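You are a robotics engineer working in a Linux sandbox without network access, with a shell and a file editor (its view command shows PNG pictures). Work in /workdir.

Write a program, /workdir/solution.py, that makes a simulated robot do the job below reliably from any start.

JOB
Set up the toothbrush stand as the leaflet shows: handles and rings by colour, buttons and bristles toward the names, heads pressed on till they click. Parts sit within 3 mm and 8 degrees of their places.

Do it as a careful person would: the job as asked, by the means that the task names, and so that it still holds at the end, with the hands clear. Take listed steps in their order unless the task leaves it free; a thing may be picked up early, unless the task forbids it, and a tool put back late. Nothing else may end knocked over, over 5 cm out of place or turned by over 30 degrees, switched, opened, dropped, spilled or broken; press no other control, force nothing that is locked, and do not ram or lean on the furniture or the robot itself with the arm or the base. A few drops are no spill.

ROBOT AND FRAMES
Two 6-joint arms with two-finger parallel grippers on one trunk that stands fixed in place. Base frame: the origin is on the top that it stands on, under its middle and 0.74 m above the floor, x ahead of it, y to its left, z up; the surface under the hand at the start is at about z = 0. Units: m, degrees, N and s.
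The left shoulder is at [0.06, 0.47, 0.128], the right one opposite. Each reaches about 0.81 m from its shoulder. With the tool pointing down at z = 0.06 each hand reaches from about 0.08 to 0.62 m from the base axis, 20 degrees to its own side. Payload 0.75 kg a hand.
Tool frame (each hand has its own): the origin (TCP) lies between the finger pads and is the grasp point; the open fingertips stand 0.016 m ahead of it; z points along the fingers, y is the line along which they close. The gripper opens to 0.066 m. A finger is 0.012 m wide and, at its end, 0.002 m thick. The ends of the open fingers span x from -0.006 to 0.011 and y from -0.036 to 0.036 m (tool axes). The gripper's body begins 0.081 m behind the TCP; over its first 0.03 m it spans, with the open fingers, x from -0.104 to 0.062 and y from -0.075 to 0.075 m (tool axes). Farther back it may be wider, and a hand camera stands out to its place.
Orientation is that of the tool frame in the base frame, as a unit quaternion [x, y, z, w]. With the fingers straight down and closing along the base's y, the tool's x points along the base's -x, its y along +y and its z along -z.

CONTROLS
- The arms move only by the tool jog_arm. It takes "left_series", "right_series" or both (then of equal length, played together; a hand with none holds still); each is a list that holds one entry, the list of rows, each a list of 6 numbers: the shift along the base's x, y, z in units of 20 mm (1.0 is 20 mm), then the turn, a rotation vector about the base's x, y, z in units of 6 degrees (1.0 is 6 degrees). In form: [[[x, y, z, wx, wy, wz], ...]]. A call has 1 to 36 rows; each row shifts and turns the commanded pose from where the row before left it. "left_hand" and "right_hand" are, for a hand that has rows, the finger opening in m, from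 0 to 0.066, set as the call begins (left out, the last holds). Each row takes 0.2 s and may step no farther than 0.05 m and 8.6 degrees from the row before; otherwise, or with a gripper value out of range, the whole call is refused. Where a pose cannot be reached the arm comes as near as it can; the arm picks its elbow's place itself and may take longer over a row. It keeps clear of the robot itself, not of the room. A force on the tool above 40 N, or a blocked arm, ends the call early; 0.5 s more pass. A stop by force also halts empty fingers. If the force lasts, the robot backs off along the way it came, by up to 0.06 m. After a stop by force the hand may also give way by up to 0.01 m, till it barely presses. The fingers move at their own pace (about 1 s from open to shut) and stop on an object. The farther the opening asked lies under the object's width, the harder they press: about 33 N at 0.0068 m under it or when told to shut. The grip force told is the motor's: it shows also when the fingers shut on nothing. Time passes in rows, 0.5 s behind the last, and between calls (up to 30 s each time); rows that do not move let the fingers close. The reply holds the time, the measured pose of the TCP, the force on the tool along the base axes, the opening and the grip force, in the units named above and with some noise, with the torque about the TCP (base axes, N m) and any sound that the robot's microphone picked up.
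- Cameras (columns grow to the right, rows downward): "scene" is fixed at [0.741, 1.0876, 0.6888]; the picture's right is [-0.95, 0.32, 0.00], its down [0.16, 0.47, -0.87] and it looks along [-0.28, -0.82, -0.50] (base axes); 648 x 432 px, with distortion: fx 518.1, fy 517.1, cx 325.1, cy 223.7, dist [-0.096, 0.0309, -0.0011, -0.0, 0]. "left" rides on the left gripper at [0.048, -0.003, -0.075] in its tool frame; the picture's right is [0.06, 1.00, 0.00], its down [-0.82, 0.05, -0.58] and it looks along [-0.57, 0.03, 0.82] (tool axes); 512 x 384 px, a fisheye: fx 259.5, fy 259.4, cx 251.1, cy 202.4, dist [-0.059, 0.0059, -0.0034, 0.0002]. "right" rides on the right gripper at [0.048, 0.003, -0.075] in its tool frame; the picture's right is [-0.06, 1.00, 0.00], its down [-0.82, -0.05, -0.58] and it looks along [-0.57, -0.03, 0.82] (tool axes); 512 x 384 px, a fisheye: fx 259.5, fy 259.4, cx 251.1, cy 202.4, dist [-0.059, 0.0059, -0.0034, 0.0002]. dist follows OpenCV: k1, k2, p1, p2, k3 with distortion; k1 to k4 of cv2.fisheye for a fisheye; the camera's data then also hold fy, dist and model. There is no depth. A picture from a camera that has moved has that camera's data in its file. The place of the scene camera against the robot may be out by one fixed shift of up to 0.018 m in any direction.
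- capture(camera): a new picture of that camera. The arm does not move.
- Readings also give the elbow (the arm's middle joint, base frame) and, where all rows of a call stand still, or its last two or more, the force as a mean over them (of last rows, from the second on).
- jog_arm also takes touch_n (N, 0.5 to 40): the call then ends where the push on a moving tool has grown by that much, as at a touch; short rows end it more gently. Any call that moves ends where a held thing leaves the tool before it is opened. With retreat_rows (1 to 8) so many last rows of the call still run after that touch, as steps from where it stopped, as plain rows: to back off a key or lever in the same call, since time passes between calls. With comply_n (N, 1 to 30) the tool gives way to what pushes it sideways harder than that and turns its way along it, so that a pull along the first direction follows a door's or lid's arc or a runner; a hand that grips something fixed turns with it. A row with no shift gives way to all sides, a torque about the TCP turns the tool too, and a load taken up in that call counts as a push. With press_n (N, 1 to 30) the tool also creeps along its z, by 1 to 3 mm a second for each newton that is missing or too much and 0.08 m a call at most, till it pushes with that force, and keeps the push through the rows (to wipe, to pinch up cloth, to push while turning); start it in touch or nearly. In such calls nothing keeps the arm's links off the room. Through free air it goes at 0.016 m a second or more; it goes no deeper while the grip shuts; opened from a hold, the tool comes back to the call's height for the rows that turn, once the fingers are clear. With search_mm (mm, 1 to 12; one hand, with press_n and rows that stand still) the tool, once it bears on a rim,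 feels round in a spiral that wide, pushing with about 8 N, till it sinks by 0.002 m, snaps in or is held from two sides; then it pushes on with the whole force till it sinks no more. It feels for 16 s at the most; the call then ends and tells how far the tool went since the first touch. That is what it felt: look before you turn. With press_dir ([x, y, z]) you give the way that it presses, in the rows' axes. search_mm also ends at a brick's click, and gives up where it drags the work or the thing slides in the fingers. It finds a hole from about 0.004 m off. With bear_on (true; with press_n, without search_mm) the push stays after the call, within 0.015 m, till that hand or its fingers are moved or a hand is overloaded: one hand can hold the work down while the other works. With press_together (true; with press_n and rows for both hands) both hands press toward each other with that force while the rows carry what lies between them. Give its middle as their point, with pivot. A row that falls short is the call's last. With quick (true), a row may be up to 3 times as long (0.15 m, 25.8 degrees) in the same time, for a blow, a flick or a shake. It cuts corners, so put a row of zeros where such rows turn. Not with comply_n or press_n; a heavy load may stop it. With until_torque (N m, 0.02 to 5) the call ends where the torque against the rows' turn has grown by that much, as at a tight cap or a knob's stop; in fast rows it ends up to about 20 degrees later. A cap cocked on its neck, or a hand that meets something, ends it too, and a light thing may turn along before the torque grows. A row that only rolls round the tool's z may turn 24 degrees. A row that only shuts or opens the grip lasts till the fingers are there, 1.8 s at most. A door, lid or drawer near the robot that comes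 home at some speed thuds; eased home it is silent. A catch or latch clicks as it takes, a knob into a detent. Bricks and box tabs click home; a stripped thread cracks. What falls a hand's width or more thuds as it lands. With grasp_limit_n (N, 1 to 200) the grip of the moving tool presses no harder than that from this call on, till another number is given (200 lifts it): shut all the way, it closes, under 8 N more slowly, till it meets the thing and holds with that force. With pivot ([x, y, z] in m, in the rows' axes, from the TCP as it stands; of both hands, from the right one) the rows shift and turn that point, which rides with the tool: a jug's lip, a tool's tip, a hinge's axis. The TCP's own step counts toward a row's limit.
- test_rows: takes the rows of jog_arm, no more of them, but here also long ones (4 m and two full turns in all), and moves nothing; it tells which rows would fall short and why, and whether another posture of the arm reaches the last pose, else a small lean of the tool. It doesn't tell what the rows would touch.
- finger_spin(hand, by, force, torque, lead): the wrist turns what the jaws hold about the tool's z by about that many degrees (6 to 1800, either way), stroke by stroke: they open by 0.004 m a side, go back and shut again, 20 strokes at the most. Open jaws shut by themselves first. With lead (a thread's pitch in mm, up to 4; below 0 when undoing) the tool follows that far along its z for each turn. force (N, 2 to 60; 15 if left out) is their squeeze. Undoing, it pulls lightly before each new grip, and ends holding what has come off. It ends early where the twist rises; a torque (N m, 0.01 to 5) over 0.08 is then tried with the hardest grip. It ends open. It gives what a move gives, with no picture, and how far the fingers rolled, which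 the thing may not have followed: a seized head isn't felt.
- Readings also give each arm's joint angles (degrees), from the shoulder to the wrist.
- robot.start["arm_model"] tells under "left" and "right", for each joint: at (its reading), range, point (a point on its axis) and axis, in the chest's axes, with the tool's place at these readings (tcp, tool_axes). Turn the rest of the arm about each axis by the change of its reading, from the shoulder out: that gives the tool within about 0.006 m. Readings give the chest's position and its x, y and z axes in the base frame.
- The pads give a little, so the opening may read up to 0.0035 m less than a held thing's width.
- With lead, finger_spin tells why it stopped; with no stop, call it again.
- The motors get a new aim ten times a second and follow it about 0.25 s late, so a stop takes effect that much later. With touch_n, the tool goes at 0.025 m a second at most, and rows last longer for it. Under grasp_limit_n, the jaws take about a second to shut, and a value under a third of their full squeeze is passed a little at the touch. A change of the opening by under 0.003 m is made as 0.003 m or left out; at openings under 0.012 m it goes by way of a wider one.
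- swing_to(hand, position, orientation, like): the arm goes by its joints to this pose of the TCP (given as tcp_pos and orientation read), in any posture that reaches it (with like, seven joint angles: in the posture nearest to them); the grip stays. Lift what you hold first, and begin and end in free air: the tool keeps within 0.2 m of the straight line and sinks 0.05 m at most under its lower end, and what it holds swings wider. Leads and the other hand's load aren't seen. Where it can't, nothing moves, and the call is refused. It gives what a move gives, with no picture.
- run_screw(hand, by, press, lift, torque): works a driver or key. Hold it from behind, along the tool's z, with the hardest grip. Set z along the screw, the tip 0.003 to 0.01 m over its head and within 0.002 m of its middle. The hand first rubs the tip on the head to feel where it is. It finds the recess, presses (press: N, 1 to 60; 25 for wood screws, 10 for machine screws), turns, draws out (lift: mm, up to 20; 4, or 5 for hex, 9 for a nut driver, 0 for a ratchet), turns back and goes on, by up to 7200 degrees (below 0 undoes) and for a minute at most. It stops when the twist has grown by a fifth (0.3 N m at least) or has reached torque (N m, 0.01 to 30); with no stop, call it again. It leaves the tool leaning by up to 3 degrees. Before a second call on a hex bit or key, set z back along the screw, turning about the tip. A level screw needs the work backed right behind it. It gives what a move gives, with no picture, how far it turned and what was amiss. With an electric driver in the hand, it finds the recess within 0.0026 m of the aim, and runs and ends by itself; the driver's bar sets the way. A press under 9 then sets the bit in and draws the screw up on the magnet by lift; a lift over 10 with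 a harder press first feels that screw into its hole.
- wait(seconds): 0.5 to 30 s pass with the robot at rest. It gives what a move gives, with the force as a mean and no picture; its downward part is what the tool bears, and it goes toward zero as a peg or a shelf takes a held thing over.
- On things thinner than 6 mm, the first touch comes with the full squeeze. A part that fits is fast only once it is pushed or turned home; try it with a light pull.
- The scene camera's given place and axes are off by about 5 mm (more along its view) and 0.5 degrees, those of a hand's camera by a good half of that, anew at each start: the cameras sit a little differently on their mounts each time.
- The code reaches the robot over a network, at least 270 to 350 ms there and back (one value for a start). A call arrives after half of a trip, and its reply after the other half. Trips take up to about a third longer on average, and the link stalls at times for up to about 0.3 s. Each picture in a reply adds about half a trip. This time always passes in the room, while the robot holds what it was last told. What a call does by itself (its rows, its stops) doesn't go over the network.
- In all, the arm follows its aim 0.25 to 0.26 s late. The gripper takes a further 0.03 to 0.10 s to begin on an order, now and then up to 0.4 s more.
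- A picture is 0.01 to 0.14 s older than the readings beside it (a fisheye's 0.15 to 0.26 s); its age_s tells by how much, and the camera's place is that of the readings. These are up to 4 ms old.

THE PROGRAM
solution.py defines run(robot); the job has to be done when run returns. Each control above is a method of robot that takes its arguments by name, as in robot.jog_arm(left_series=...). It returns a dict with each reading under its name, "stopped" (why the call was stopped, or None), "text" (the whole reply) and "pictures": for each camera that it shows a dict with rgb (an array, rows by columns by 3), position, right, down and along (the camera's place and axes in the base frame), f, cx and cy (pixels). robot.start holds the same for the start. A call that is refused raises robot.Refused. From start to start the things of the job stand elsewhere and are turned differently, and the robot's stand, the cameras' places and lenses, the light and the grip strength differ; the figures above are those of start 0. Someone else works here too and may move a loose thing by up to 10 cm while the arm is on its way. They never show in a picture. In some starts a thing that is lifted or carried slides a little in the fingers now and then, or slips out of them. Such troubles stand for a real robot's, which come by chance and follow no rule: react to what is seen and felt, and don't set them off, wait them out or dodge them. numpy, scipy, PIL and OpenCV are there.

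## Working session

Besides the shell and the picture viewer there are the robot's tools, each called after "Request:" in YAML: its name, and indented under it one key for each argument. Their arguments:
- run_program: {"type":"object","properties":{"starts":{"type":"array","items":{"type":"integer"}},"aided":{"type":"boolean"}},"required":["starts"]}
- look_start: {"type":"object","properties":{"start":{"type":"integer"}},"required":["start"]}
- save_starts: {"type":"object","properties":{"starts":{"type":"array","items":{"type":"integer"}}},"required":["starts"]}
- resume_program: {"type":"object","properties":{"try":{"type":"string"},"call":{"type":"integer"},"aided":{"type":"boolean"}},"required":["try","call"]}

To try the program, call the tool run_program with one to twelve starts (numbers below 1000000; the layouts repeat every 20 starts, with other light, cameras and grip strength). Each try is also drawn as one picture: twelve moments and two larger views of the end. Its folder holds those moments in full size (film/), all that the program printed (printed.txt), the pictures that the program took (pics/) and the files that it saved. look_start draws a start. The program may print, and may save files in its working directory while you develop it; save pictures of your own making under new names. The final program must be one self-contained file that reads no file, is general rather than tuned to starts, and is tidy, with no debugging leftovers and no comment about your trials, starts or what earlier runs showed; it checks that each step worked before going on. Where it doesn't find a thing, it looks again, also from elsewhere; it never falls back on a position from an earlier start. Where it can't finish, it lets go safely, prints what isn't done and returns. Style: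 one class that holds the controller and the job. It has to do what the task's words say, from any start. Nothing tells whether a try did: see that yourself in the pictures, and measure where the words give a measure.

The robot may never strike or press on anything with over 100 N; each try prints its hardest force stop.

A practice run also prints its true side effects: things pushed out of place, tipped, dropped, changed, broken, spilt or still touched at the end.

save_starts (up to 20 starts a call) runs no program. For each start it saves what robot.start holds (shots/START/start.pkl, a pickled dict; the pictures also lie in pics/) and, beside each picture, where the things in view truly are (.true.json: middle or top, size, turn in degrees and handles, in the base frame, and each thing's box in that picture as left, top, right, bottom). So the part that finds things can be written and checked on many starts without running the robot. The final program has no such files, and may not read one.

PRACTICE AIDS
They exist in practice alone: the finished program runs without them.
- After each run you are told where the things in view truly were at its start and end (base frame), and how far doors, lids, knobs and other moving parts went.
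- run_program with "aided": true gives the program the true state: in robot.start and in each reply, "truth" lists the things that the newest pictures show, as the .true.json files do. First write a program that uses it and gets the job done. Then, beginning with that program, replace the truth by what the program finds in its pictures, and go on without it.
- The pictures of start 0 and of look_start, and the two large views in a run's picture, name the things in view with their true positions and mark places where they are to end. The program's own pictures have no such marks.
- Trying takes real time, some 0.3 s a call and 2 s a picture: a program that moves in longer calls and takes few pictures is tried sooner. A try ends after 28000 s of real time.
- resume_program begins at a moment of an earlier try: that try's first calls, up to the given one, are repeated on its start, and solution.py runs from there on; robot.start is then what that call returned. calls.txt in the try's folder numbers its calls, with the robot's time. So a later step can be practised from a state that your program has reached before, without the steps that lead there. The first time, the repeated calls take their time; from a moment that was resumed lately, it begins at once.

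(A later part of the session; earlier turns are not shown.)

```bash
cd /workdir && ls -la . src dev runs && wc -l src/*.py dev/*.py
```

```text
.:
total 100
drwxr-xr-x  8 agent agent  4096 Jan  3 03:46 .
drwxr-xr-x 22 root  root   4096 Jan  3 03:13 ..
drwxr-xr-x  2 agent agent  4096 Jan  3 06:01 dev
drwxr-xr-x  2 agent agent  4096 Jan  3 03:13 pics
drwxr-xr-x 17 agent agent  4096 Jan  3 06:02 runs
drwxr-xr-x 22 agent agent  4096 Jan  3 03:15 shots
-rw-r--r--  1 agent agent 63146 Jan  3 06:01 solution.py
drwxr-xr-x  2 agent agent  4096 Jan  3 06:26 src
drwxr-xr-x  3 agent agent  4096 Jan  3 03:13 start0

dev:
total 104
drwxr-xr-x 2 agent agent  4096 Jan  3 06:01 .
drwxr-xr-x 8 agent agent  4096 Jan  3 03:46 ..
-rw-r--r-- 1 agent agent  2954 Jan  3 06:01 aid.py
-rwxr-xr-x 1 agent agent   197 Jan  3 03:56 build.sh
-rw-r--r-- 1 agent agent   677 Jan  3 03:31 cal1.py
-rw-r--r-- 1 agent agent  2589 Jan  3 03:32 cal2.py
-rw-r--r-- 1 agent agent 11217 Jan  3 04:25 exp1.py
-rw-r--r-- 1 agent agent  1901 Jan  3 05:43 exp2.py
-rw-r--r-- 1 agent agent  5453 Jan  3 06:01 exp3.py
-rw-r--r-- 1 agent agent  2981 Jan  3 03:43 fing.py
-rw-r--r-- 1 agent agent  3016 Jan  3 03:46 g13.py
-rw-r--r-- 1 agent agent  4446 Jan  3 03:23 geo.py
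-rw-r--r-- 1 agent agent  7454 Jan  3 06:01 helpers.py
-rw-r--r-- 1 agent agent   686 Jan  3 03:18 kin0.py
-rw-r--r-- 1 agent agent  3408 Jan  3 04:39 lib.py
-rw-r--r-- 1 agent agent  1834 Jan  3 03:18 lib0.py
-rw-r--r-- 1 agent agent  1058 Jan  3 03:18 mont.py
-rw-r--r-- 1 agent agent  1052 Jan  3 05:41 plot.py
-rw-r--r-- 1 agent agent   529 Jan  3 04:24 shots.py
-rw-r--r-- 1 agent agent  1364 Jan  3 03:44 srv.py
-rw-r--r-- 1 agent agent  4019 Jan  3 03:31 standfit.py

runs:
total 68
drwxr-xr-x 17 agent agent 4096 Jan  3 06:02 .
drwxr-xr-x  8 agent agent 4096 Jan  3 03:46 ..
drwxr-xr-x  4 agent agent 4096 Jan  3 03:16 002_start8
drwxr-xr-x  4 agent agent 4096 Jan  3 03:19 003_start13
drwxr-xr-x  4 agent agent 4096 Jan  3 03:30 004_start10
drwxr-xr-x  4 agent agent 4096 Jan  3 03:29 004_start11
drwxr-xr-x  4 agent agent 4096 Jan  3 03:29 004_start17
drwxr-xr-x  3 agent agent 4096 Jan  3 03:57 005_start11
drwxr-xr-x  4 agent agent 4096 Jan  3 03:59 006_start11
drwxr-xr-x  3 agent agent 4096 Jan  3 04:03 007_start11
drwxr-xr-x  3 agent agent 4096 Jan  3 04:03 008_start11
drwxr-xr-x  4 agent agent 4096 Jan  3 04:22 009_start11
drwxr-xr-x  4 agent agent 4096 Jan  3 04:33 010_start31
drwxr-xr-x  4 agent agent 4096 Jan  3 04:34 010_start8
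drwxr-xr-x  4 agent agent 4096 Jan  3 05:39 011_start8
drwxr-xr-x  4 agent agent 4096 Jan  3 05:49 012_start8
drwxr-xr-x  4 agent agent 4096 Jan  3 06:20 013_start8

src:
total 64
drwxr-xr-x 2 agent agent  4096 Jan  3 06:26 .
drwxr-xr-x 8 agent agent  4096 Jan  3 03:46 ..
-rw-r--r-- 1 agent agent  8088 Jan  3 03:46 10_base.py
-rw-r--r-- 1 agent agent 11676 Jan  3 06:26 20_shapes.py
-rw-r--r-- 1 agent agent 17165 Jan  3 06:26 30_filter.py
-rw-r--r-- 1 agent agent 11524 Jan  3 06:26 50_motion.py
-rw-r--r-- 1 agent agent  3897 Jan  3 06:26 55_looking.py
   223 src/10_base.py
   223 src/20_shapes.py
   333 src/30_filter.py
   213 src/50_motion.py
    69 src/55_looking.py
    49 dev/aid.py
    14 dev/cal1.py
    45 dev/cal2.py
   135 dev/exp1.py
    30 dev/exp2.py
    65 dev/exp3.py
    47 dev/fing.py
    47 dev/g13.py
    81 dev/geo.py
    89 dev/helpers.py
    13 dev/kin0.py
    59 dev/lib.py
    36 dev/lib0.py
    19 dev/mont.py
    18 dev/plot.py
    10 dev/shots.py
    19 dev/srv.py
    70 dev/standfit.py
  1907 total
```

```bash
cd /workdir && cat src/10_base.py src/20_shapes.py
```

```text
"""Sets up the family toothbrush stand: handles, rings, heads and cup, in the leaflet's order."""
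from types import SimpleNamespace as Record

import cv2
import numpy as np
from scipy import ndimage
from scipy.spatial.transform import Rotation

DEG = np.pi / 180
UP = np.array([0.0, 0.0, 1.0])
HANDS = ('left', 'right')


class Setback(Exception):
    """A step did not work out and may be tried anew."""


# ---------------------------------------------------------------- poses

def unit(v):
    return v / np.maximum(np.linalg.norm(v, axis=-1, keepdims=True), 1e-12)


def turn(w):
    """Rotation matrix of a rotation vector."""
    return cv2.Rodrigues(np.asarray(w, float))[0]


def turn_of(R):
    """Rotation vector of a rotation matrix."""
    return Rotation.from_matrix(R).as_rotvec()


def about(axis, angle):
    """Rotation matrices about a coordinate axis, for one angle or many."""
    angle = np.asarray(angle, float)
    i, j = (axis + 1) % 3, (axis + 2) % 3
    R = np.zeros(angle.shape + (3, 3))
    R[..., axis, axis] = 1
    R[..., i, i] = R[..., j, j] = np.cos(angle)
    R[..., j, i] = np.sin(angle)
    R[..., i, j] = -R[..., j, i]
    return R


def pose(p=(0, 0, 0), R=np.eye(3)):
    """Homogeneous matrices of places and rotations."""
    p, R = np.asarray(p, float), np.asarray(R, float)
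    T = np.zeros(np.broadcast_shapes(p.shape[:-1], R.shape[:-2]) + (4, 4))
    T[..., :3, :3], T[..., :3, 3], T[..., 3, 3] = R, p, 1
    return T


def inverse(T):
    R = np.swapaxes(T[..., :3, :3], -1, -2)
    return pose(-(R @ T[..., :3, 3:])[..., 0], R)


def carry(T, points):
    return np.asarray(points, float) @ np.swapaxes(T[..., :3, :3], -1, -2) + (
        T[..., None, :3, 3] if T.ndim > 2 else T[:3, 3])


def shifted(T, d):
    T = T.copy()
    T[..., :3, 3] += d
    return T


def nudged(T, d):
    """The pose shifted by d[:3] and turned about its own origin by d[3:]."""
    return pose(T[:3, 3] + d[:3], turn(d[3:]) @ T[:3, :3])


def gap(A, B):
    """The nudge that takes pose A to pose B."""
    return np.r_[B[:3, 3] - A[:3, 3], turn_of(B[:3, :3] @ A[:3, :3].T)]


def upright(p, yaw=0.0):
    return pose(p, about(2, yaw))


def yaw_of(T):
    return np.arctan2(T[1, 0] - T[0, 1], T[0, 0] + T[1, 1])


def tilt_of(T):
    return np.arccos(np.clip(T[2, 2], -1, 1))


def wrap(a):
    return (a + np.pi) % (2 * np.pi) - np.pi


def hand_axes(heading, pitch):
    """Tool axes with the fingers down, leant by pitch toward heading; the camera looks that way."""
    return about(2, heading) @ about(1, np.pi - np.asarray(pitch))


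# ---------------------------------------------------------------- the arms

SHOULDER = {'left': np.array([0.06, 0.47, 0.128]), 'right': np.array([0.06, -0.47, 0.128])}
JOINT_SIGNS = {'left': np.array([-1, 1, 1, -1, 1, -1]), 'right': np.ones(6)}
JOINT_RANGE = np.array([[-175, -104, 2, -175, -105, -175], [175, 70, 178, 175, 126, 175]]) * DEG
UPPER_ARM = np.array([0.05955, 0.0, 0.3])
FOREARM = 0.3
WRIST = 0.1998


def chain(hand, q):
    """Tool pose, elbow, wrist and the six joint axes at joint angles q (one set or many)."""
    q = np.asarray(q, float)
    waist = about(2, q[..., 0])
    elbow = SHOULDER[hand] + waist @ about(1, q[..., 1]) @ UPPER_ARM
    forearm = waist @ about(1, q[..., 1] + q[..., 2])
    wrist = elbow + FOREARM * forearm[..., 2]
    rolled = forearm @ about(2, q[..., 3])
    R = rolled @ about(1, q[..., 4]) @ about(2, q[..., 5])
    axes = np.stack([waist[..., 2], waist[..., 1], waist[..., 1],
                     forearm[..., 2], rolled[..., 1], R[..., 2]], -2)
    return pose(wrist + WRIST * R[..., 2], R), elbow, wrist, axes


def forward(hand, q):
    return chain(hand, q)[0]


def jacobian(hand, q):
    T, elbow, wrist, axes = chain(hand, q)
    pivots = np.array([SHOULDER[hand], SHOULDER[hand], elbow, wrist, wrist, wrist])
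    return np.vstack([np.cross(axes, T[:3, 3] - pivots).T, axes.T])


def backward(hand, T, bend=1):
    """Joint angles for tool poses, with the wrist bent to the given side; NaN beyond reach."""
    w = T[..., :3, 3] - WRIST * T[..., :3, 2] - SHOULDER[hand]
    upper, offset = np.linalg.norm(UPPER_ARM), np.arctan2(UPPER_ARM[0], UPPER_ARM[2])
    d = np.linalg.norm(w, axis=-1)
    d = np.where((d < upper + FOREARM) & (d > 0.02), d, np.nan)
    waist = np.arctan2(w[..., 1], w[..., 0])
    shoulder = (np.arctan2(np.hypot(w[..., 0], w[..., 1]), w[..., 2]) - offset
                - np.arccos((upper ** 2 + d * d - FOREARM ** 2) / (2 * upper * d)))
    elbow = offset + np.pi - np.arccos((upper ** 2 + FOREARM ** 2 - d * d) / (2 * upper * FOREARM))
    M = np.swapaxes(about(2, waist) @ about(1, shoulder + elbow), -1, -2) @ T[..., :3, :3]
    return np.stack([waist, shoulder, elbow,
                     np.arctan2(bend * M[..., 1, 2], bend * M[..., 0, 2]),
                     bend * np.arccos(np.clip(M[..., 2, 2], -1, 1)),
                     np.arctan2(bend * M[..., 2, 1], -bend * M[..., 2, 0])], -1)


def joints_near(hand, T, q, firmness=1e-4):
    """Joint angles that reach pose T from the posture q; damped where the arm is singular."""
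    weight = np.array([1, 1, 1, 0.15, 0.15, 0.15])
    for _ in range(5):
        J = jacobian(hand, q) * weight[:, None]
        miss = gap(forward(hand, q), T) * weight
        q = q + np.linalg.solve(J.T @ J + firmness ** 2 * np.eye(6), J.T @ miss)
    return q


def weight_torque(hand, q):
    """The torque of the arm's own weight about each joint."""
    T, elbow, wrist, axes = chain(hand, q)
    base = SHOULDER[hand]
    masses = np.array([0.79, 0.32, 0.41, 0.115, 0.9])
    centres = np.array([base + 0.65 * (elbow - base), elbow + 0.35 * (wrist - elbow),
                        elbow + 0.85 * (wrist - elbow), wrist + 0.045 * T[:3, 2],
                        wrist + T[:3, :3] @ [-0.012, 0, 0.085]])
    borne = np.triu(np.ones((6, 5)), -1) * masses
    pivots = np.array([base, base, elbow, wrist, wrist, wrist])
    moments = borne @ centres - borne.sum(1)[:, None] * pivots
    return (axes * np.cross(moments, -9.81 * UP)).sum(1)


# ---------------------------------------------------------------- cameras

def pixels(view, X):
    """Pixels of points given in the camera's axes."""
    X = np.asarray(X, float)
    k = view.dist
    if view.fisheye:
        r = np.maximum(np.hypot(X[..., 0], X[..., 1]), 1e-12)
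        t = np.minimum(np.arctan2(r, X[..., 2]), 1.5)
        s = t * t
        m = X[..., :2] * (t * (1 + s * (k[0] + s * (k[1] + s * (k[2] + s * k[3])))) / r)[..., None]
    else:
        m = np.clip(X[..., :2] / np.maximum(X[..., 2:], 1e-3), -1.5, 1.5)
        x, y = m[..., 0], m[..., 1]
        s = x * x + y * y
        m = m * (1 + s * (k[0] + s * (k[1] + s * k[4])))[..., None] + np.stack(
            [2 * k[2] * x * y + k[3] * (s + 2 * x * x), k[2] * (s + 2 * y * y) + 2 * k[3] * x * y], -1)
    return m * view.focal + view.centre


def project(view, points):
    return pixels(view, carry(inverse(view.T), points))


def rays(view, uv):
    """Directions, in base axes, in which these pixels look."""
    goal = (np.asarray(uv, float) - view.centre) / view.focal
    m = goal.copy()
    for _ in range(8):
        t = np.maximum(np.linalg.norm(m, axis=-1, keepdims=True), 1e-9)
        X = np.concatenate([m * np.sin(t) / t, np.cos(t)] if view.fisheye else [m, np.ones_like(t)], -1)
        m += goal - (pixels(view, X) - view.centre) / view.focal
    return unit(X) @ view.T[:3, :3].T


def on_level(view, uv, z):
    """Where the rays of these pixels meet the level z."""
    d, eye = rays(view, uv), view.T[:3, 3]
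    return eye + d * ((z - eye[2]) / np.minimum(d[..., 2], -1e-3))[..., None]


def sample(image, uv):
    """Bilinear samples of an image at pixels of any array shape; zero outside."""
    flat = np.asarray(uv, np.float32).reshape(-1, 2)
    grid = np.zeros((-(-max(len(flat), 1) // 512) * 512, 2), np.float32)
    grid[:len(flat)] = flat
    found = cv2.remap(image, grid.reshape(-1, 512, 2), None, cv2.INTER_LINEAR)
    return found.reshape((len(grid),) + image.shape[2:])[:len(flat)].reshape(np.shape(uv)[:-1] + image.shape[2:])


# ---------------------------------------------------------------- the parts
# A part's frame has its origin in the middle of its foot and z along its axis.
# Buttons, bristles and the names on the stand face its -y.

COLOURS = ('teal', 'blue', 'pink', 'yellow')
HOLE_X = np.array([-0.125, -0.070, -0.015, 0.040, 0.112])
HOLE_RADIUS = np.array([0.0144, 0.0144, 0.0144, 0.0144, 0.0244])
HOLE_FLOOR = 0.010
SLABS = {'stand': np.array([0.32, 0.08, 0.03]), 'block': np.array([0.056, 0.25, 0.024]),
         'board': np.array([0.11, 0.25, 0.012])}
SHOULDER_Z = 0.118
SHAFT_TOP = 0.148
RING_HEIGHT = 0.008
HEAD_SEAT = 0.1285

# Profiles (radius, height) of the round parts, walked with the material on the left.
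PROFILES = {kind: np.array(profile) / 1000 for kind, profile in {
    'handle': [[0, 0], [14, 0], [14, 97.7], [9.55, 117.8], [4.75, 117.8], [4.75, 125.8], [1.9, 125.8], [1.9, 146.8],
               [1.1, 148], [0, 148]],
    'ring': [[5.9, 0], [9, 0], [9, 8], [5.9, 8], [5.9, 0]],
    'head': [[0, 0], [6.55, 0], [6.55, 6.3], [3.25, 41], [2.83, 56], [0, 56]],
    'cup': [[0, 0], [23.5, 0], [27, 75], [25, 75], [22, 4], [0, 4]]}.items()}
# The plate and the bristles of a head, as boxes with rounded edges: middle, half size, rounding.
BRUSH = [(np.array([0, 0, 68]) / 1000, np.array([5.45, 2.7, 12]) / 1000, 0.0016),
         (np.array([0, -6.5, 68]) / 1000, np.array([4.7, 5, 10.35]) / 1000, 0.0005)]

# Edges of a finger that stand out in the hand camera; y counts outward from half the opening.
FINGER_EDGES = np.array([[[7.0, 0, 15.5], [-0.3, 0, 15.5]], [[-2.3, 0.2, 13.5], [-25.1, 6.6, -48.6]],
                         [[9.0, 3.6, 11.9], [16.4, 19.9, -25.5]]]) / 1000
FINGER_HULLS = [np.array(hull) / 1000 for hull in (
    [[8.3, 0, 15.5], [-1.6, 0, 15.5], [8.3, 2, 15.5], [-30, 7.5, -60], [19, 26, -39], [19, 6, -42], [-20, 35, -60]],
    [[19, 6, -42], [29, 7, -50], [29, 24, -50], [19, 30, -40], [29, 7, -60], [29, 40, -66], [-22, 8, -64],
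     [-22, 8, -80], [29, 7, -80], [29, 45, -80]])]
PAD = np.array([0.0033, 0.0, 0.0155])


def stroke(a, b, step):
    """Points about a step apart along a straight edge, with its direction."""
    a, b = np.asarray(a, float), np.asarray(b, float)
    n = int(np.clip(np.linalg.norm(b - a) / step, 2, 40))
    return a + (b - a) * ((np.arange(n) + 0.5) / n)[:, None], np.tile(unit(b - a), (n, 1))


def hoop(radius, z, step):
    """Points about a step apart round a circle on the z axis, with their radial directions."""
    n = int(np.clip(2 * np.pi * radius / step, 10, 48))
    a = (np.arange(n) + 0.5) * 2 * np.pi / n
    radial = np.c_[np.cos(a), np.sin(a), 0 * a]
    return radius * radial + z * UP, radial


def gather(pieces):
    """Joins (points, directions, outward directions, kind of edge) into one outline."""
    if not pieces:
        return np.zeros((0, 3)), np.zeros((0, 3)), np.zeros((0, 3)), np.zeros(0)
    return tuple(np.concatenate([np.broadcast_to(p[i], p[0].shape if i < 3 else len(p[0])) for p in pieces])
                 for i in range(4))


def inside_profile(profile, points):
    """Whether points lie within the round part with this profile."""
    r, z = np.hypot(points[..., 0], points[..., 1]), points[..., 2]
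    inside = np.zeros(r.shape, bool)
    for (r0, z0), (r1, z1) in zip(profile[:-1], profile[1:]):
        if z0 != z1:
            inside ^= ((z0 > z) != (z1 > z)) & (r < r0 + (z - z0) * (r1 - r0) / (z1 - z0))
    return inside


def round_outline(profile, eye, step, creases=()):
    """The outline of a round part seen from eye: kind 1 for its silhouette, 0 for a crease."""
    edge = np.diff(profile, axis=0)
    normals = unit(np.c_[edge[:, 1], -edge[:, 0]])
    distance, bearing = max(np.hypot(eye[0], eye[1]), 1e-6), np.arctan2(eye[1], eye[0])
    pieces = []
    for i, (nr, nz) in enumerate(normals):
        (r0, z0), (r1, z1) = profile[i], profile[i + 1]
        grazing = (nr * r0 - nz * (eye[2] - z0)) / (nr * distance) if nr > 0.5 else 2
        for side in (-1, 1) if abs(grazing) < 0.97 else ():
            radial = about(2, bearing + side * np.arccos(grazing))[:, 0]
            pieces.append(stroke(r0 * radial + z0 * UP, r1 * radial + z1 * UP, step) + (nr * radial + nz * UP, 1))
        if r0 == 0:
            continue
        points, radial = hoop(r0, z0, step)
        faces = [n[0] * radial + n[1] * UP for n in (normals[i - 1], normals[i])]
        seen = [(face * unit(eye - points)).sum(1) > 0 for face in faces]
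        convex = edge[i - 1, 0] * edge[i, 1] - edge[i - 1, 1] * edge[i, 0] > 0
        for kind, keep in ((1, (seen[0] != seen[1]) & convex), (0, seen[0] & seen[1] & (i in creases))):
            pieces.append((points[keep], np.cross(UP, radial[keep]), (faces[0] + faces[1])[keep], kind))
    return pieces


def box_outline(middle, half, rounding, eye, step):
    """The silhouette of a box with rounded edges."""
    core, pieces = half - rounding, []
    for i, j, k in ((0, 1, 2), (1, 2, 0), (2, 0, 1)):
        for sj, sk in ((-1, -1), (-1, 1), (1, -1), (1, 1)):
            along, out_j, out_k = np.eye(3)[[i, j, k]] * [[1], [sj], [sk]]
            centre = middle + core * (out_j + out_k)
            if ((eye - centre) @ out_j > 0) != ((eye - centre) @ out_k > 0):
                outward = unit(np.cross(along, eye - centre))
                outward *= np.sign(outward @ (out_j + out_k))
                centre = centre + rounding * outward
                pieces.append(stroke(centre - core * along, centre + core * along, step) + (outward, 1))
    return pieces


def inside_part(kind, points):
    inside = inside_profile(PROFILES[kind], points)
    for middle, half, rounding in BRUSH if kind == 'head' else ():
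        inside |= np.linalg.norm(np.maximum(np.abs(points - middle) - half + rounding, 0), axis=-1) < rounding
    return inside


def slab_outline(kind, eye, step):
    """The edges of a slab's top that show against the table, and the rims of the stand's holes."""
    size = SLABS[kind]
    corners = np.array([[-1, -1], [1, -1], [1, 1], [-1, 1]]) * size[:2] / 2
    pieces = []
    for a, b in zip(corners, np.roll(corners, -1, 0)):
        outward = np.r_[unit(a + b), 0]
        facing = outward @ (eye - np.r_[a, 0]) > 0
        z = 0 if facing and kind != 'stand' else size[2]
        pieces.append(stroke(np.r_[a, z], np.r_[b, z], step) + (outward, 0 if facing and kind == 'stand' else 1))
    for x, radius in zip(HOLE_X, HOLE_RADIUS) if kind == 'stand' else ():
        points, radial = hoop(radius, size[2], step)
        pieces.append((points + [x, 0, 0], np.cross(UP, radial), -radial, 2))
    return gather(pieces)


def finger_outline(opening):
    pieces = []
    for side in (-1, 1):
        for (a, b), step, outward in zip(FINGER_EDGES, (0.001, 0.0025, 0.002), (UP, (-1, -1, 0), (1, 1, 0))):
            ends = (np.array([a, b]) + [0, opening / 2, 0]) * [1, side, 1]
            pieces.append(stroke(ends[0], ends[1], step) + (np.array(outward) * [1, side, 1], 3))
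    return gather(pieces)


def outline(kind, eye, step):
    if kind in SLABS:
        return slab_outline(kind, eye, step)
    pieces = round_outline(PROFILES[kind], eye, step, {'handle': (4,), 'ring': (3,), 'cup': (3,)}.get(kind, ()))
    for box in BRUSH if kind == 'head' else ():
        pieces += box_outline(*box, eye, step)
    points, along, outward, kinds = gather(pieces)
    sight = unit(eye - points)[:, None] * np.r_[-np.geomspace(0.0008, 0.03, 10), np.geomspace(0.0008, 0.12, 16)][:, None]
    blocked = inside_part(kind, (points + 0.0002 * unit(outward))[:, None] + sight)
    clear = ~blocked[:, 10:].any(1) & ~(blocked[:, :10].any(1) & (kind == 'head'))
    return points[clear], along[clear], outward[clear], kinds[clear]


def find_edges(image, uv, normals, reach, polarity):
    """How far along each normal the best edge lies, and how strong it is."""
    t = np.arange(-reach - 1.5, reach + 1.51, 0.5)
    across = normals[:, None, None] * t[:, None, None]
    beside = normals[:, None, None, ::-1] * [-1, 1] * np.array([-1, 0, 1])[:, None]
    slope = 2 * ndimage.gaussian_filter1d(sample(image, uv[:, None, None] + across + beside).mean(2),
                                          1.3, axis=1, order=1, mode='nearest')
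    strength = np.linalg.norm(slope, axis=2) * (slope.sum(2) * polarity[:, None] >= 0)
    peak = np.zeros(strength.shape, bool)
    peak[:, 2:-2] = (strength[:, 2:-2] >= strength[:, 1:-3]) & (strength[:, 2:-2] > strength[:, 3:-1])
    i = np.argmax(np.sqrt(strength) * peak * np.exp(-0.5 * (t / reach) ** 2), 1).clip(1, len(t) - 2)
    k = np.arange(len(uv))
    a, b, c = strength[k, i - 1], strength[k, i], strength[k, i + 1]
    return t[i] + np.clip(0.25 * (a - c) / np.minimum(a - 2 * b + c, -1e-6), -0.5, 0.5), b * peak[k, i]


def lever(arm):
    """How a nudge about one point shows at another, arm away."""
    M = np.eye(6)
    M[:3, 3:] = np.cross(arm, np.eye(3))
    return M


# ---------------------------------------------------------------- bulk, for keeping clear

FINGER_BALLS = np.array([[0.4, 2, 13.5, 2], [6.2, 2, 13.5, 2], [-1, 3.5, 7, 3], [6.8, 3.5, 7, 3],
                         [-3, 6, -2, 4.5], [7, 6, -2, 4.5], [-5.5, 9.5, -14, 6.5], [7, 9.5, -14, 6.5],
                         [-9, 13.5, -28, 9], [8, 13.5, -28, 9], [-12, 18, -44, 12], [11, 18, -44, 12],
                         [-14, 22, -62, 16], [14, 22, -60, 16]]) / 1000
BODY_BALLS = np.array([[x, y, -97, 20] for x in (-10, 10) for y in (-57, -30, 0, 30, 57)] + [
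    [46, 0, -88, 20], [-82, 0, -106, 29], [-46, 0, -120, 22], [0, 0, -135, 36], [0, 0, -168, 35],
    [0, 0, -200, 36]]) / 1000
BASE_BALLS = np.array([[0, 0, -90, 75], [0, 0, -40, 62], [0, 0, 0, 55], [-130, 0, -100, 65]]) / 1000
PART_BALLS = {'handle': [[0, 0, z, 14] for z in range(14, 115, 16)] + [[0, 0, 128, 6], [0, 0, 138, 3], [0, 0, 147, 3]],
              'ring': [[4.5 * np.cos(a), 4.5 * np.sin(a), 4, 5] for a in np.arange(6) * np.pi / 3],
              'head': [[0, 0, 6, 6.5], [0, 0, 17, 6], [0, 0, 28, 5], [0, 0, 38, 4], [0, 0, 47, 4],
                       [0, -3, 61, 9], [0, -3, 72, 9]],
              'cup': [[x, y, z, 14] for z in (14, 38, 62) for x, y in ((13, 0), (-13, 0), (0, 13), (0, -13),
                                                                      (9, 9), (-9, 9), (9, -9), (-9, -9))]}
PART_BALLS = {kind: np.array(balls) / 1000 for kind, balls in PART_BALLS.items()}
LEAFLET = np.array([[-0.21, -0.0965, 0], [0.21, -0.0965, 0], [0.21, 0.045, 0.265], [-0.21, 0.045, 0.265]])
POST_BALLS = np.array([[0, 0, 0.02, 0.047], [0, 0, 0.06, 0.042]] + [
    [-0.13 * t, 0, 0.07 + 0.53 * t, 0.026] for t in np.linspace(0.05, 1, 20)] + [[-0.1, 0, 0.8, 0.15]])


def tool_balls(opening):
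    finger = FINGER_BALLS + [0, opening / 2, 0, 0]
    return np.vstack([finger, finger * [1, -1, 1, 1], BODY_BALLS])


def arm_balls(hand, q):
    """Centres of the balls (35 mm in radius) along the upper arm and the forearm."""
    q = np.asarray(q, float)
    _, elbow, wrist, _ = chain(hand, q)
    t = np.linspace(0, 1, 7)[:, None]
    rising = UPPER_ARM[2] * (about(2, q[..., 0]) @ about(1, q[..., 1]))[..., None, :, 2]
    return np.concatenate([SHOULDER[hand] + rising * t[2:],
                           elbow[..., None, :] + (wrist - elbow)[..., None, :] * t[:-1]], -2)


def box_distance(points, T, half):
    d = np.abs(carry(inverse(T), points)) - half
    return np.linalg.norm(np.maximum(d, 0), axis=-1) + np.minimum(d.max(-1), 0)


def ball_distance(points, balls):
    flat = points.reshape(-1, 3)
    square = (flat * flat).sum(1)[:, None] - 2 * flat @ balls[:, :3].T + (balls[:, :3] ** 2).sum(1)
    return (np.sqrt(np.maximum(square, 0)) - balls[:, 3]).min(1).reshape(points.shape[:-1])
```

```bash
cd /workdir && cat src/30_filter.py
```

```text
# ---------------------------------------------------------------- the controller and the job

OFFSETS, FLEX, MOUNT, WANDER = slice(0, 6), slice(6, 9), slice(9, 15), slice(15, 21)
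FLEXING = [1, 2, 4]
WANDER_SPREAD = np.array([0.0004] * 3 + [0.15 * DEG] * 3)
ARM_SPREAD = np.r_[np.array([1.5, 0.8, 0.8, 3, 2.5, 1.5]) * DEG, np.array([0.05, 0.2, 0.4]) * DEG,
                   [0.004] * 3, [0.35 * DEG] * 3, WANDER_SPREAD]
SAG = np.array([0, 0.13, 0.16, 0.6, 0.5, 0]) * DEG
FRICTION = np.array([0.29, 0.1, 0.45, 0.08, 0.1, 0.36]) * DEG
FRICTION_PER_LOAD = np.array([0, 0.075, 0, 0.2, 0, 0]) * DEG
JOINT_SETS = (np.arange(1, 64)[:, None] >> np.arange(6) & 1).astype(bool)
OPEN = 0.066
PARKED = np.array([0, -25, 75, 0, 100, 0]) * DEG
BEYOND_TABLE = 0.075
UNSEEN_HEIGHT = 0.275


class ToothbrushJob:
    """Holds the robot, what is known of the table, and the steps of the job.

    One Kalman filter holds the poses of all things together with what is wrong in the readings of
    the arms and in the places of the cameras. Every picture is fitted with the known outlines and
    fed to it, so the arms grow more exact as the work goes on.
    """

    def __init__(self, robot):
        self.robot = robot
        self.reading = robot.start
        self.covariance = np.zeros((0, 0))
        self.things = []
        self.table = np.array([[-0.35, -0.59], [0.75, 0.59]])
        self.ceiling = UNSEEN_HEIGHT
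        self.random = np.random.default_rng(0)
        self.arms = {hand: self.new_arm(hand) for hand in HANDS}
        self.scene = Record(error=np.zeros(6), slot=self.new_slot([0.009] * 3 + [0.6 * DEG] * 3))

    # ------------------------------------------------------------ the filter

    def new_slot(self, spread):
        n = len(self.covariance)
        self.covariance = np.pad(self.covariance, (0, len(spread)))
        self.covariance[n:, n:] = np.diag(np.square(spread))
        return slice(n, n + len(spread))

    def new_arm(self, hand):
        read = self.read_pose(hand)
        q = self.read_joints(hand)
        return Record(error=np.zeros(21), slot=self.new_slot(ARM_SPREAD), q=q,
                      mount=inverse(read) @ self.given_pose(self.robot.start['pictures'][hand]),
                      aim=forward(hand, q - SAG * weight_torque(hand, q)), lag=np.tile([0.0, 1.0], (6, 1)),
                      doubt=np.tile(np.diag([DEG ** 2, 0.3 ** 2]), (6, 1, 1)),
                      opening=self.reading[hand + '_gripper_width'], pictured=None, view=None, load=None)

    def new_thing(self, kind, T, spread, colour=None):
        thing = Record(kind=kind, colour=colour, T=T, hand=None, done=False, slot=self.new_slot(spread),
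                       name=f'{colour} {kind}' if colour else kind)
        self.things.append(thing)
        return thing

    def reset(self, thing, T, spread, hand=None):
        """Gives a thing a new pose; that of a held thing is kept in the tool's frame."""
        thing.T, thing.hand = T, hand
        self.covariance[thing.slot, :] = self.covariance[:, thing.slot] = 0
        self.loosen(thing, spread)

    def loosen(self, thing, spread):
        self.covariance[thing.slot, thing.slot] += np.diag(np.square(spread))

    def correct(self, H, miss):
        """Takes in measurements that are scaled to a spread of one."""
        PH = self.covariance @ H.T
        gain = np.linalg.solve(H @ PH + np.eye(len(miss)), PH.T).T
        step = gain @ miss
        self.covariance = self.covariance - gain @ PH.T
        self.covariance = (self.covariance + self.covariance.T) / 2
        for owner in (*self.arms.values(), self.scene):
            owner.error = owner.error + step[owner.slot]
        for thing in self.things:
            thing.T = nudged(thing.T, step[thing.slot])

    def joint_error(self, hand, q):
        error = self.arms[hand].error
        total = error[OFFSETS].copy()
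        total[FLEXING] += error[FLEX] * self.flex_load(hand, q)
        return total

    @staticmethod
    def flex_load(hand, q):
        return weight_torque(hand, q)[FLEXING] - [8.0, 4.3, 0.0]

    def true_joints(self, hand, q=None):
        q = self.arms[hand].q if q is None else q
        return q + self.joint_error(hand, q)

    def tool(self, hand, q=None):
        """Where the tool truly is, now or at the joint readings q."""
        return nudged(forward(hand, self.true_joints(hand, q)), self.arms[hand].error[WANDER])

    def tool_slope(self, hand, q=None):
        """How the tool's true pose changes with the filter's state."""
        arm = self.arms[hand]
        q = arm.q if q is None else q
        J = jacobian(hand, self.true_joints(hand, q))
        slope = np.zeros((6, len(self.covariance)))
        slope[:, arm.slot] = np.hstack([J, J[:, FLEXING] * self.flex_load(hand, q), np.zeros((6, 6)), np.eye(6)])
        return slope

    def mount(self, hand):
        """The camera's pose in the tool's frame."""
        return nudged(self.arms[hand].mount, self.arms[hand].error[MOUNT])

    def where(self, thing):
        return self.tool(thing.hand) @ thing.T if thing.hand else thing.T

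    def thing_slope(self, thing):
        slope = np.zeros((6, len(self.covariance)))
        if thing.hand:
            tool = self.tool(thing.hand)
            slope = lever(tool[:3, :3] @ thing.T[:3, 3]) @ self.tool_slope(thing.hand)
        if thing.slot:
            slope[:, thing.slot] = np.kron(np.eye(2), tool[:3, :3]) if thing.hand else np.eye(6)
        return slope

    def aim_view(self, view):
        """Sets the view's pose from the filter and returns how it changes with the state."""
        if view.name == 'scene':
            view.T = nudged(view.given, self.scene.error)
            slope = np.zeros((6, len(self.covariance)))
            slope[:, self.scene.slot] = np.eye(6)
            return slope
        arm, q = self.arms[view.name], view.stances[view.name][0]
        tool = self.tool(view.name, q)
        view.T = tool @ self.mount(view.name)
        slope = lever(view.T[:3, 3] - tool[:3, 3]) @ self.tool_slope(view.name, q)
        slope[:, arm.slot][:, MOUNT] = np.kron(np.eye(2), tool[:3, :3])
        return slope

    def seeming_slope(self, view, thing):
        """How the pose in which a view shows a thing changes with the state."""
        camera = self.aim_view(view)
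        return self.thing_slope(thing) - lever(self.where(thing)[:3, 3] - view.T[:3, 3]) @ camera

    # ------------------------------------------------------------ readings and pictures

    def read_pose(self, hand):
        return pose(self.reading[hand + '_tcp_pos'], Rotation.from_quat(self.reading[hand + '_orientation']).as_matrix())

    def read_joints(self, hand):
        q = np.array(self.reading[hand + '_joint angles'])[[0, 1, 3, 4, 5, 6]] * JOINT_SIGNS[hand] * DEG
        weight = np.array([1e4] * 3 + [1e3] * 3)
        A = np.vstack([jacobian(hand, q) * weight[:, None], 2e3 * np.eye(6)])
        miss = np.r_[gap(forward(hand, q), self.read_pose(hand)) * weight, np.zeros(6)]
        return q + np.linalg.lstsq(A, miss, rcond=None)[0]

    def take_reading(self, reply):
        self.reading = reply
        for hand, arm in self.arms.items():
            arm.q, arm.opening = self.read_joints(hand), reply[hand + '_gripper_width']

    @staticmethod
    def given_pose(picture):
        axes = np.array([picture['right'], picture['down'], picture['along']], float).T
        return pose(picture['position'], Rotation.from_matrix(axes).as_matrix())

    def capture(self, camera):
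        return self.new_view(camera, self.robot.capture(camera=camera)['pictures'][camera])

    def new_view(self, camera, picture):
        view = Record(name=camera, image=np.asarray(picture['rgb'], np.float32), given=self.given_pose(picture),
                      focal=np.array([picture['f'], picture.get('fy', picture['f'])]),
                      centre=np.array([picture['cx'], picture['cy']]), fisheye=picture.get('model') == 'fisheye',
                      dist=np.array(picture.get('dist', np.zeros(5)), float))
        if camera in self.arms:
            arm = self.arms[camera]
            arm.q = joints_near(camera, view.given @ inverse(arm.mount), arm.q, 0.01)
            kept = 0 if arm.pictured is None else np.exp(-np.linalg.norm(arm.q - arm.pictured) / 0.4 - 0.02)
            wander = np.arange(len(self.covariance))[arm.slot][WANDER]
            arm.error[WANDER] *= kept
            self.covariance[wander, :] *= kept
            self.covariance[:, wander] *= kept
            self.covariance[wander, wander] += (1 - kept ** 2) * WANDER_SPREAD ** 2
            arm.pictured = arm.q
            arm.view = view
        view.stances = {hand: (arm.q, arm.opening) for hand, arm in self.arms.items()}
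        self.aim_view(view)
        view.blocked = self.robot_mask(view)
        return view

    def hand_mask(self, view, opening):
        """Pixels of a hand's camera that show its fingers or nothing."""
        rim = (cv2.blur(view.image.max(2), (5, 5)) < 12).astype(np.uint8)
        labels = cv2.connectedComponents(rim)[1]
        mask = rim * np.isin(labels, labels[[0, 0, -1, -1], [0, -1, 0, -1]])
        tool = view.T @ inverse(self.mount(view.name))
        for hull in FINGER_HULLS:
            for side in (-1, 1):
                self.draw_hull(mask, view, carry(tool, (hull + [0, opening / 2, 0]) * [1, side, 1]))
        return mask

    def robot_mask(self, view):
        """Pixels that show the robot or nothing."""
        mask = np.zeros(view.image.shape[:2], np.uint8)
        self.draw_balls(mask, view, POST_BALLS)
        for hand, (q, opening) in view.stances.items():
            if hand == view.name:
                mask |= self.hand_mask(view, opening)
            self.draw_balls(mask, view, self.robot_balls(hand, q, opening)[-9 if hand == view.name else 0:])
        mask[:2] = mask[-2:] = mask[:, :2] = mask[:, -2:] = 1
        return cv2.dilate(mask, np.ones((5, 5), np.uint8))

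    @staticmethod
    def draw_hull(mask, view, corners):
        t = np.linspace(0, 1, 4)[:, None, None, None]
        uv = project(view, (corners[:, None] * t + corners * (1 - t)).reshape(-1, 3))
        cv2.fillConvexPoly(mask, cv2.convexHull(np.round(uv * 8).astype(np.int32)), 1, shift=3)

    @staticmethod
    def draw_balls(mask, view, balls):
        local = carry(inverse(view.T), balls[:, :3])
        distance = np.linalg.norm(local, axis=1)
        ahead = local[:, 2] > (0.15 if view.fisheye else 0.6) * distance
        for uv, radius in zip(pixels(view, local[ahead]), balls[ahead, 3] / distance[ahead] * view.focal[0]):
            cv2.circle(mask, (int(uv[0] * 8), int(uv[1] * 8)), int(min(radius, 400) * 8.6), 1, -1, shift=3)

    def robot_balls(self, hand, q, opening):
        """The gripper, the forearm, the upper arm and the base of an arm, at the joint readings q."""
        balls = tool_balls(opening)
        links = arm_balls(hand, self.true_joints(hand, q))[::-1]
        return np.vstack([np.c_[carry(self.tool(hand, q), balls[:, :3]), balls[:, 3]],
                          np.c_[links, np.full(len(links), 0.035)], BASE_BALLS + np.r_[SHOULDER[hand], 0]])

    def balls_of(self, thing):
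        balls = PART_BALLS[thing.kind]
        return np.c_[carry(self.where(thing), balls[:, :3]), balls[:, 3]]

    def hidden_mask(self, view, thing):
        """Pixels where something may stand in front of this thing."""
        mask, eye = view.blocked.copy(), view.T[:3, 3]
        far = np.linalg.norm((self.where(thing)[:3, 3] - eye)[:2])
        for other in self.things:
            if other is not thing and other.kind in PART_BALLS:
                if thing.kind in SLABS or np.linalg.norm((self.where(other)[:3, 3] - eye)[:2]) < far - 0.015:
                    self.draw_balls(mask, view, self.balls_of(other))
        return mask

    # ------------------------------------------------------------ fitting outlines

    def fit(self, view, thing, T, prior, start=None):
        """Fits a thing's outline to the edges in a view, from near pose T whose covariance is prior."""
        blocked = self.hidden_mask(view, thing) if thing.slot else np.zeros_like(view.blocked)
        firm = np.zeros((7, 7))
        firm[:6, :6], firm[6, 6] = np.linalg.inv(prior + 1e-10 * np.eye(6)), 0.2 ** -2
        x = np.r_[np.zeros(6) if start is None else start, 0]
        for reach in (7, 5, 4, 3, 2, 2):
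            now = nudged(T, x[:6])
            eye = carry(inverse(now), view.T[:3, 3])
            if thing.slot:
                step = 2.5 * np.linalg.norm(eye) / view.focal[0]
                points, along, outward, kinds = outline(thing.kind, eye, step)
            else:
                points, along, outward, kinds = finger_outline(self.arms[thing.hand].opening)
            points, along, outward = carry(now, points), along @ now[:3, :3].T, outward @ now[:3, :3].T
            uv = project(view, points)
            slope = (project(view, points[:, None] + 1e-5 * np.eye(3)) - uv[:, None]) / 1e-5
            normals = unit(np.einsum('ni,nij->nj', along, slope)[:, ::-1] * [1, -1])
            pull = np.einsum('nij,nj->ni', slope, normals)
            sign = np.where((pull * outward).sum(1) < 0, -1, 1)[:, None]
            shown = (sample(1 - blocked.astype(np.float32), uv) > 0.9) & self.exposed(thing, points, view.T[:3, 3])
            if shown.sum() < 12:
                return None
            uv, normals, pull, kinds = uv[shown], (normals * sign)[shown], (pull * sign)[shown], kinds[shown]
            J = np.c_[pull, np.cross(points[shown] - now[:3, 3], pull), kinds > 0]
            miss, strength = find_edges(view.image, uv, normals, reach, (kinds == 3) * 1.0 - (kinds == 2))
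            miss = miss - x[6] * J[:, 6]
            trust = np.clip(strength / 8 - 0.25, 0, 1) / 0.4 ** 2
            step = np.zeros(7)
            for _ in range(4):
                weight = trust / (1 + ((miss - J @ step) / (0.25 * reach)) ** 2) ** 2
                step = np.linalg.solve(J.T @ (J * weight[:, None]) + firm, J.T @ (weight * miss) - firm @ x)
            x = x + step
        miss = miss - J @ step
        info = J.T @ (J * weight[:, None])
        pulled = J.T @ (weight * (miss + J @ x))
        grow = info[:6, 6] / (info[6, 6] + firm[6, 6])
        good = (np.abs(miss) < 0.8) & (strength > 3)
        return Record(nudge=x[:6], info=info[:6, :6] - np.outer(grow, info[6, :6]), pull=pulled[:6] - grow * pulled[6],
                      support=good.mean(), count=good.sum(), uv=uv + normals * miss[:, None], good=good)

    def exposed(self, thing, points, eye):
        """Which of these points of a thing are not sunk in a slab or hidden behind its edge."""
        free = np.ones(len(points), bool)
        for slab in self.things if thing.kind in PROFILES else ():
            if slab.kind in SLABS:
                top = SLABS[slab.kind][2]
                low = points[:, 2] < top - 0.0015
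                through = points + (eye - points) * ((top - points[:, 2]) / np.maximum(eye[2] - points[:, 2], 1e-3))[:, None]
                for place in (points, through):
                    free &= ~(low & (np.abs(carry(inverse(slab.T), place)[:, :2]) < SLABS[slab.kind][:2] / 2).all(1))
        return free

    def absorb(self, view, thing, fit, limit=None):
        """Feeds a fit to the filter, unless it is more at odds with it than limit."""
        slope = self.seeming_slope(view, thing)
        size = 0.02 * np.linalg.norm(fit.nudge[:3]) + 0.003 * np.linalg.norm(fit.nudge[3:])
        distance = np.linalg.norm(self.where(thing)[:3, 3] - view.T[:3, 3])
        floor = np.square([0.0001 + 0.0004 * distance + size] * 3 + [0.06 * DEG + 5 * size] * 3)
        soften = np.linalg.inv(np.eye(6) + fit.info * floor)
        scale = np.array([1e-3] * 3 + [1e-2] * 3)
        values, vectors = np.linalg.eigh(soften @ fit.info * np.outer(scale, scale))
        root, vectors = np.sqrt(values[values > 1e-4]), vectors[:, values > 1e-4]
        H, miss = (vectors * root).T / scale @ slope, vectors.T @ (soften @ fit.pull * scale) / root
        fit.odds = miss @ np.linalg.solve(H @ self.covariance @ H.T + np.eye(len(miss)), miss)
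        if limit and fit.odds > limit:
            return False
        self.correct(H, miss)
        self.aim_view(view)
        return True

    def fit_fingers(self, view):
        """Finds how the camera sits on its hand from the edges of the fingers."""
        fingers = Record(kind='fingers', hand=view.name, T=np.eye(4), slot=None)
        slope = self.seeming_slope(view, fingers)
        prior, tool = slope @ self.covariance @ slope.T, self.tool(view.name)
        unsure = np.trace(prior[:3, :3]) > 0.002 ** 2
        starts = [np.r_[tool[:3, :3] @ [x, y, z], 0, 0, 0] for x in (-0.004, 0, 0.004) for y in (-0.004, 0, 0.004)
                  for z in (-0.005, 0, 0.005)] if unsure else [None]
        fits = [fit for fit in (self.fit(view, fingers, tool, prior, start) for start in starts) if fit]
        best = max(fits, key=lambda fit: fit.count, default=None)
        found = bool(best) and best.support > 0.7 and self.absorb(view, fingers, best, 60)
        view.blocked = self.robot_mask(view)
        return found
```

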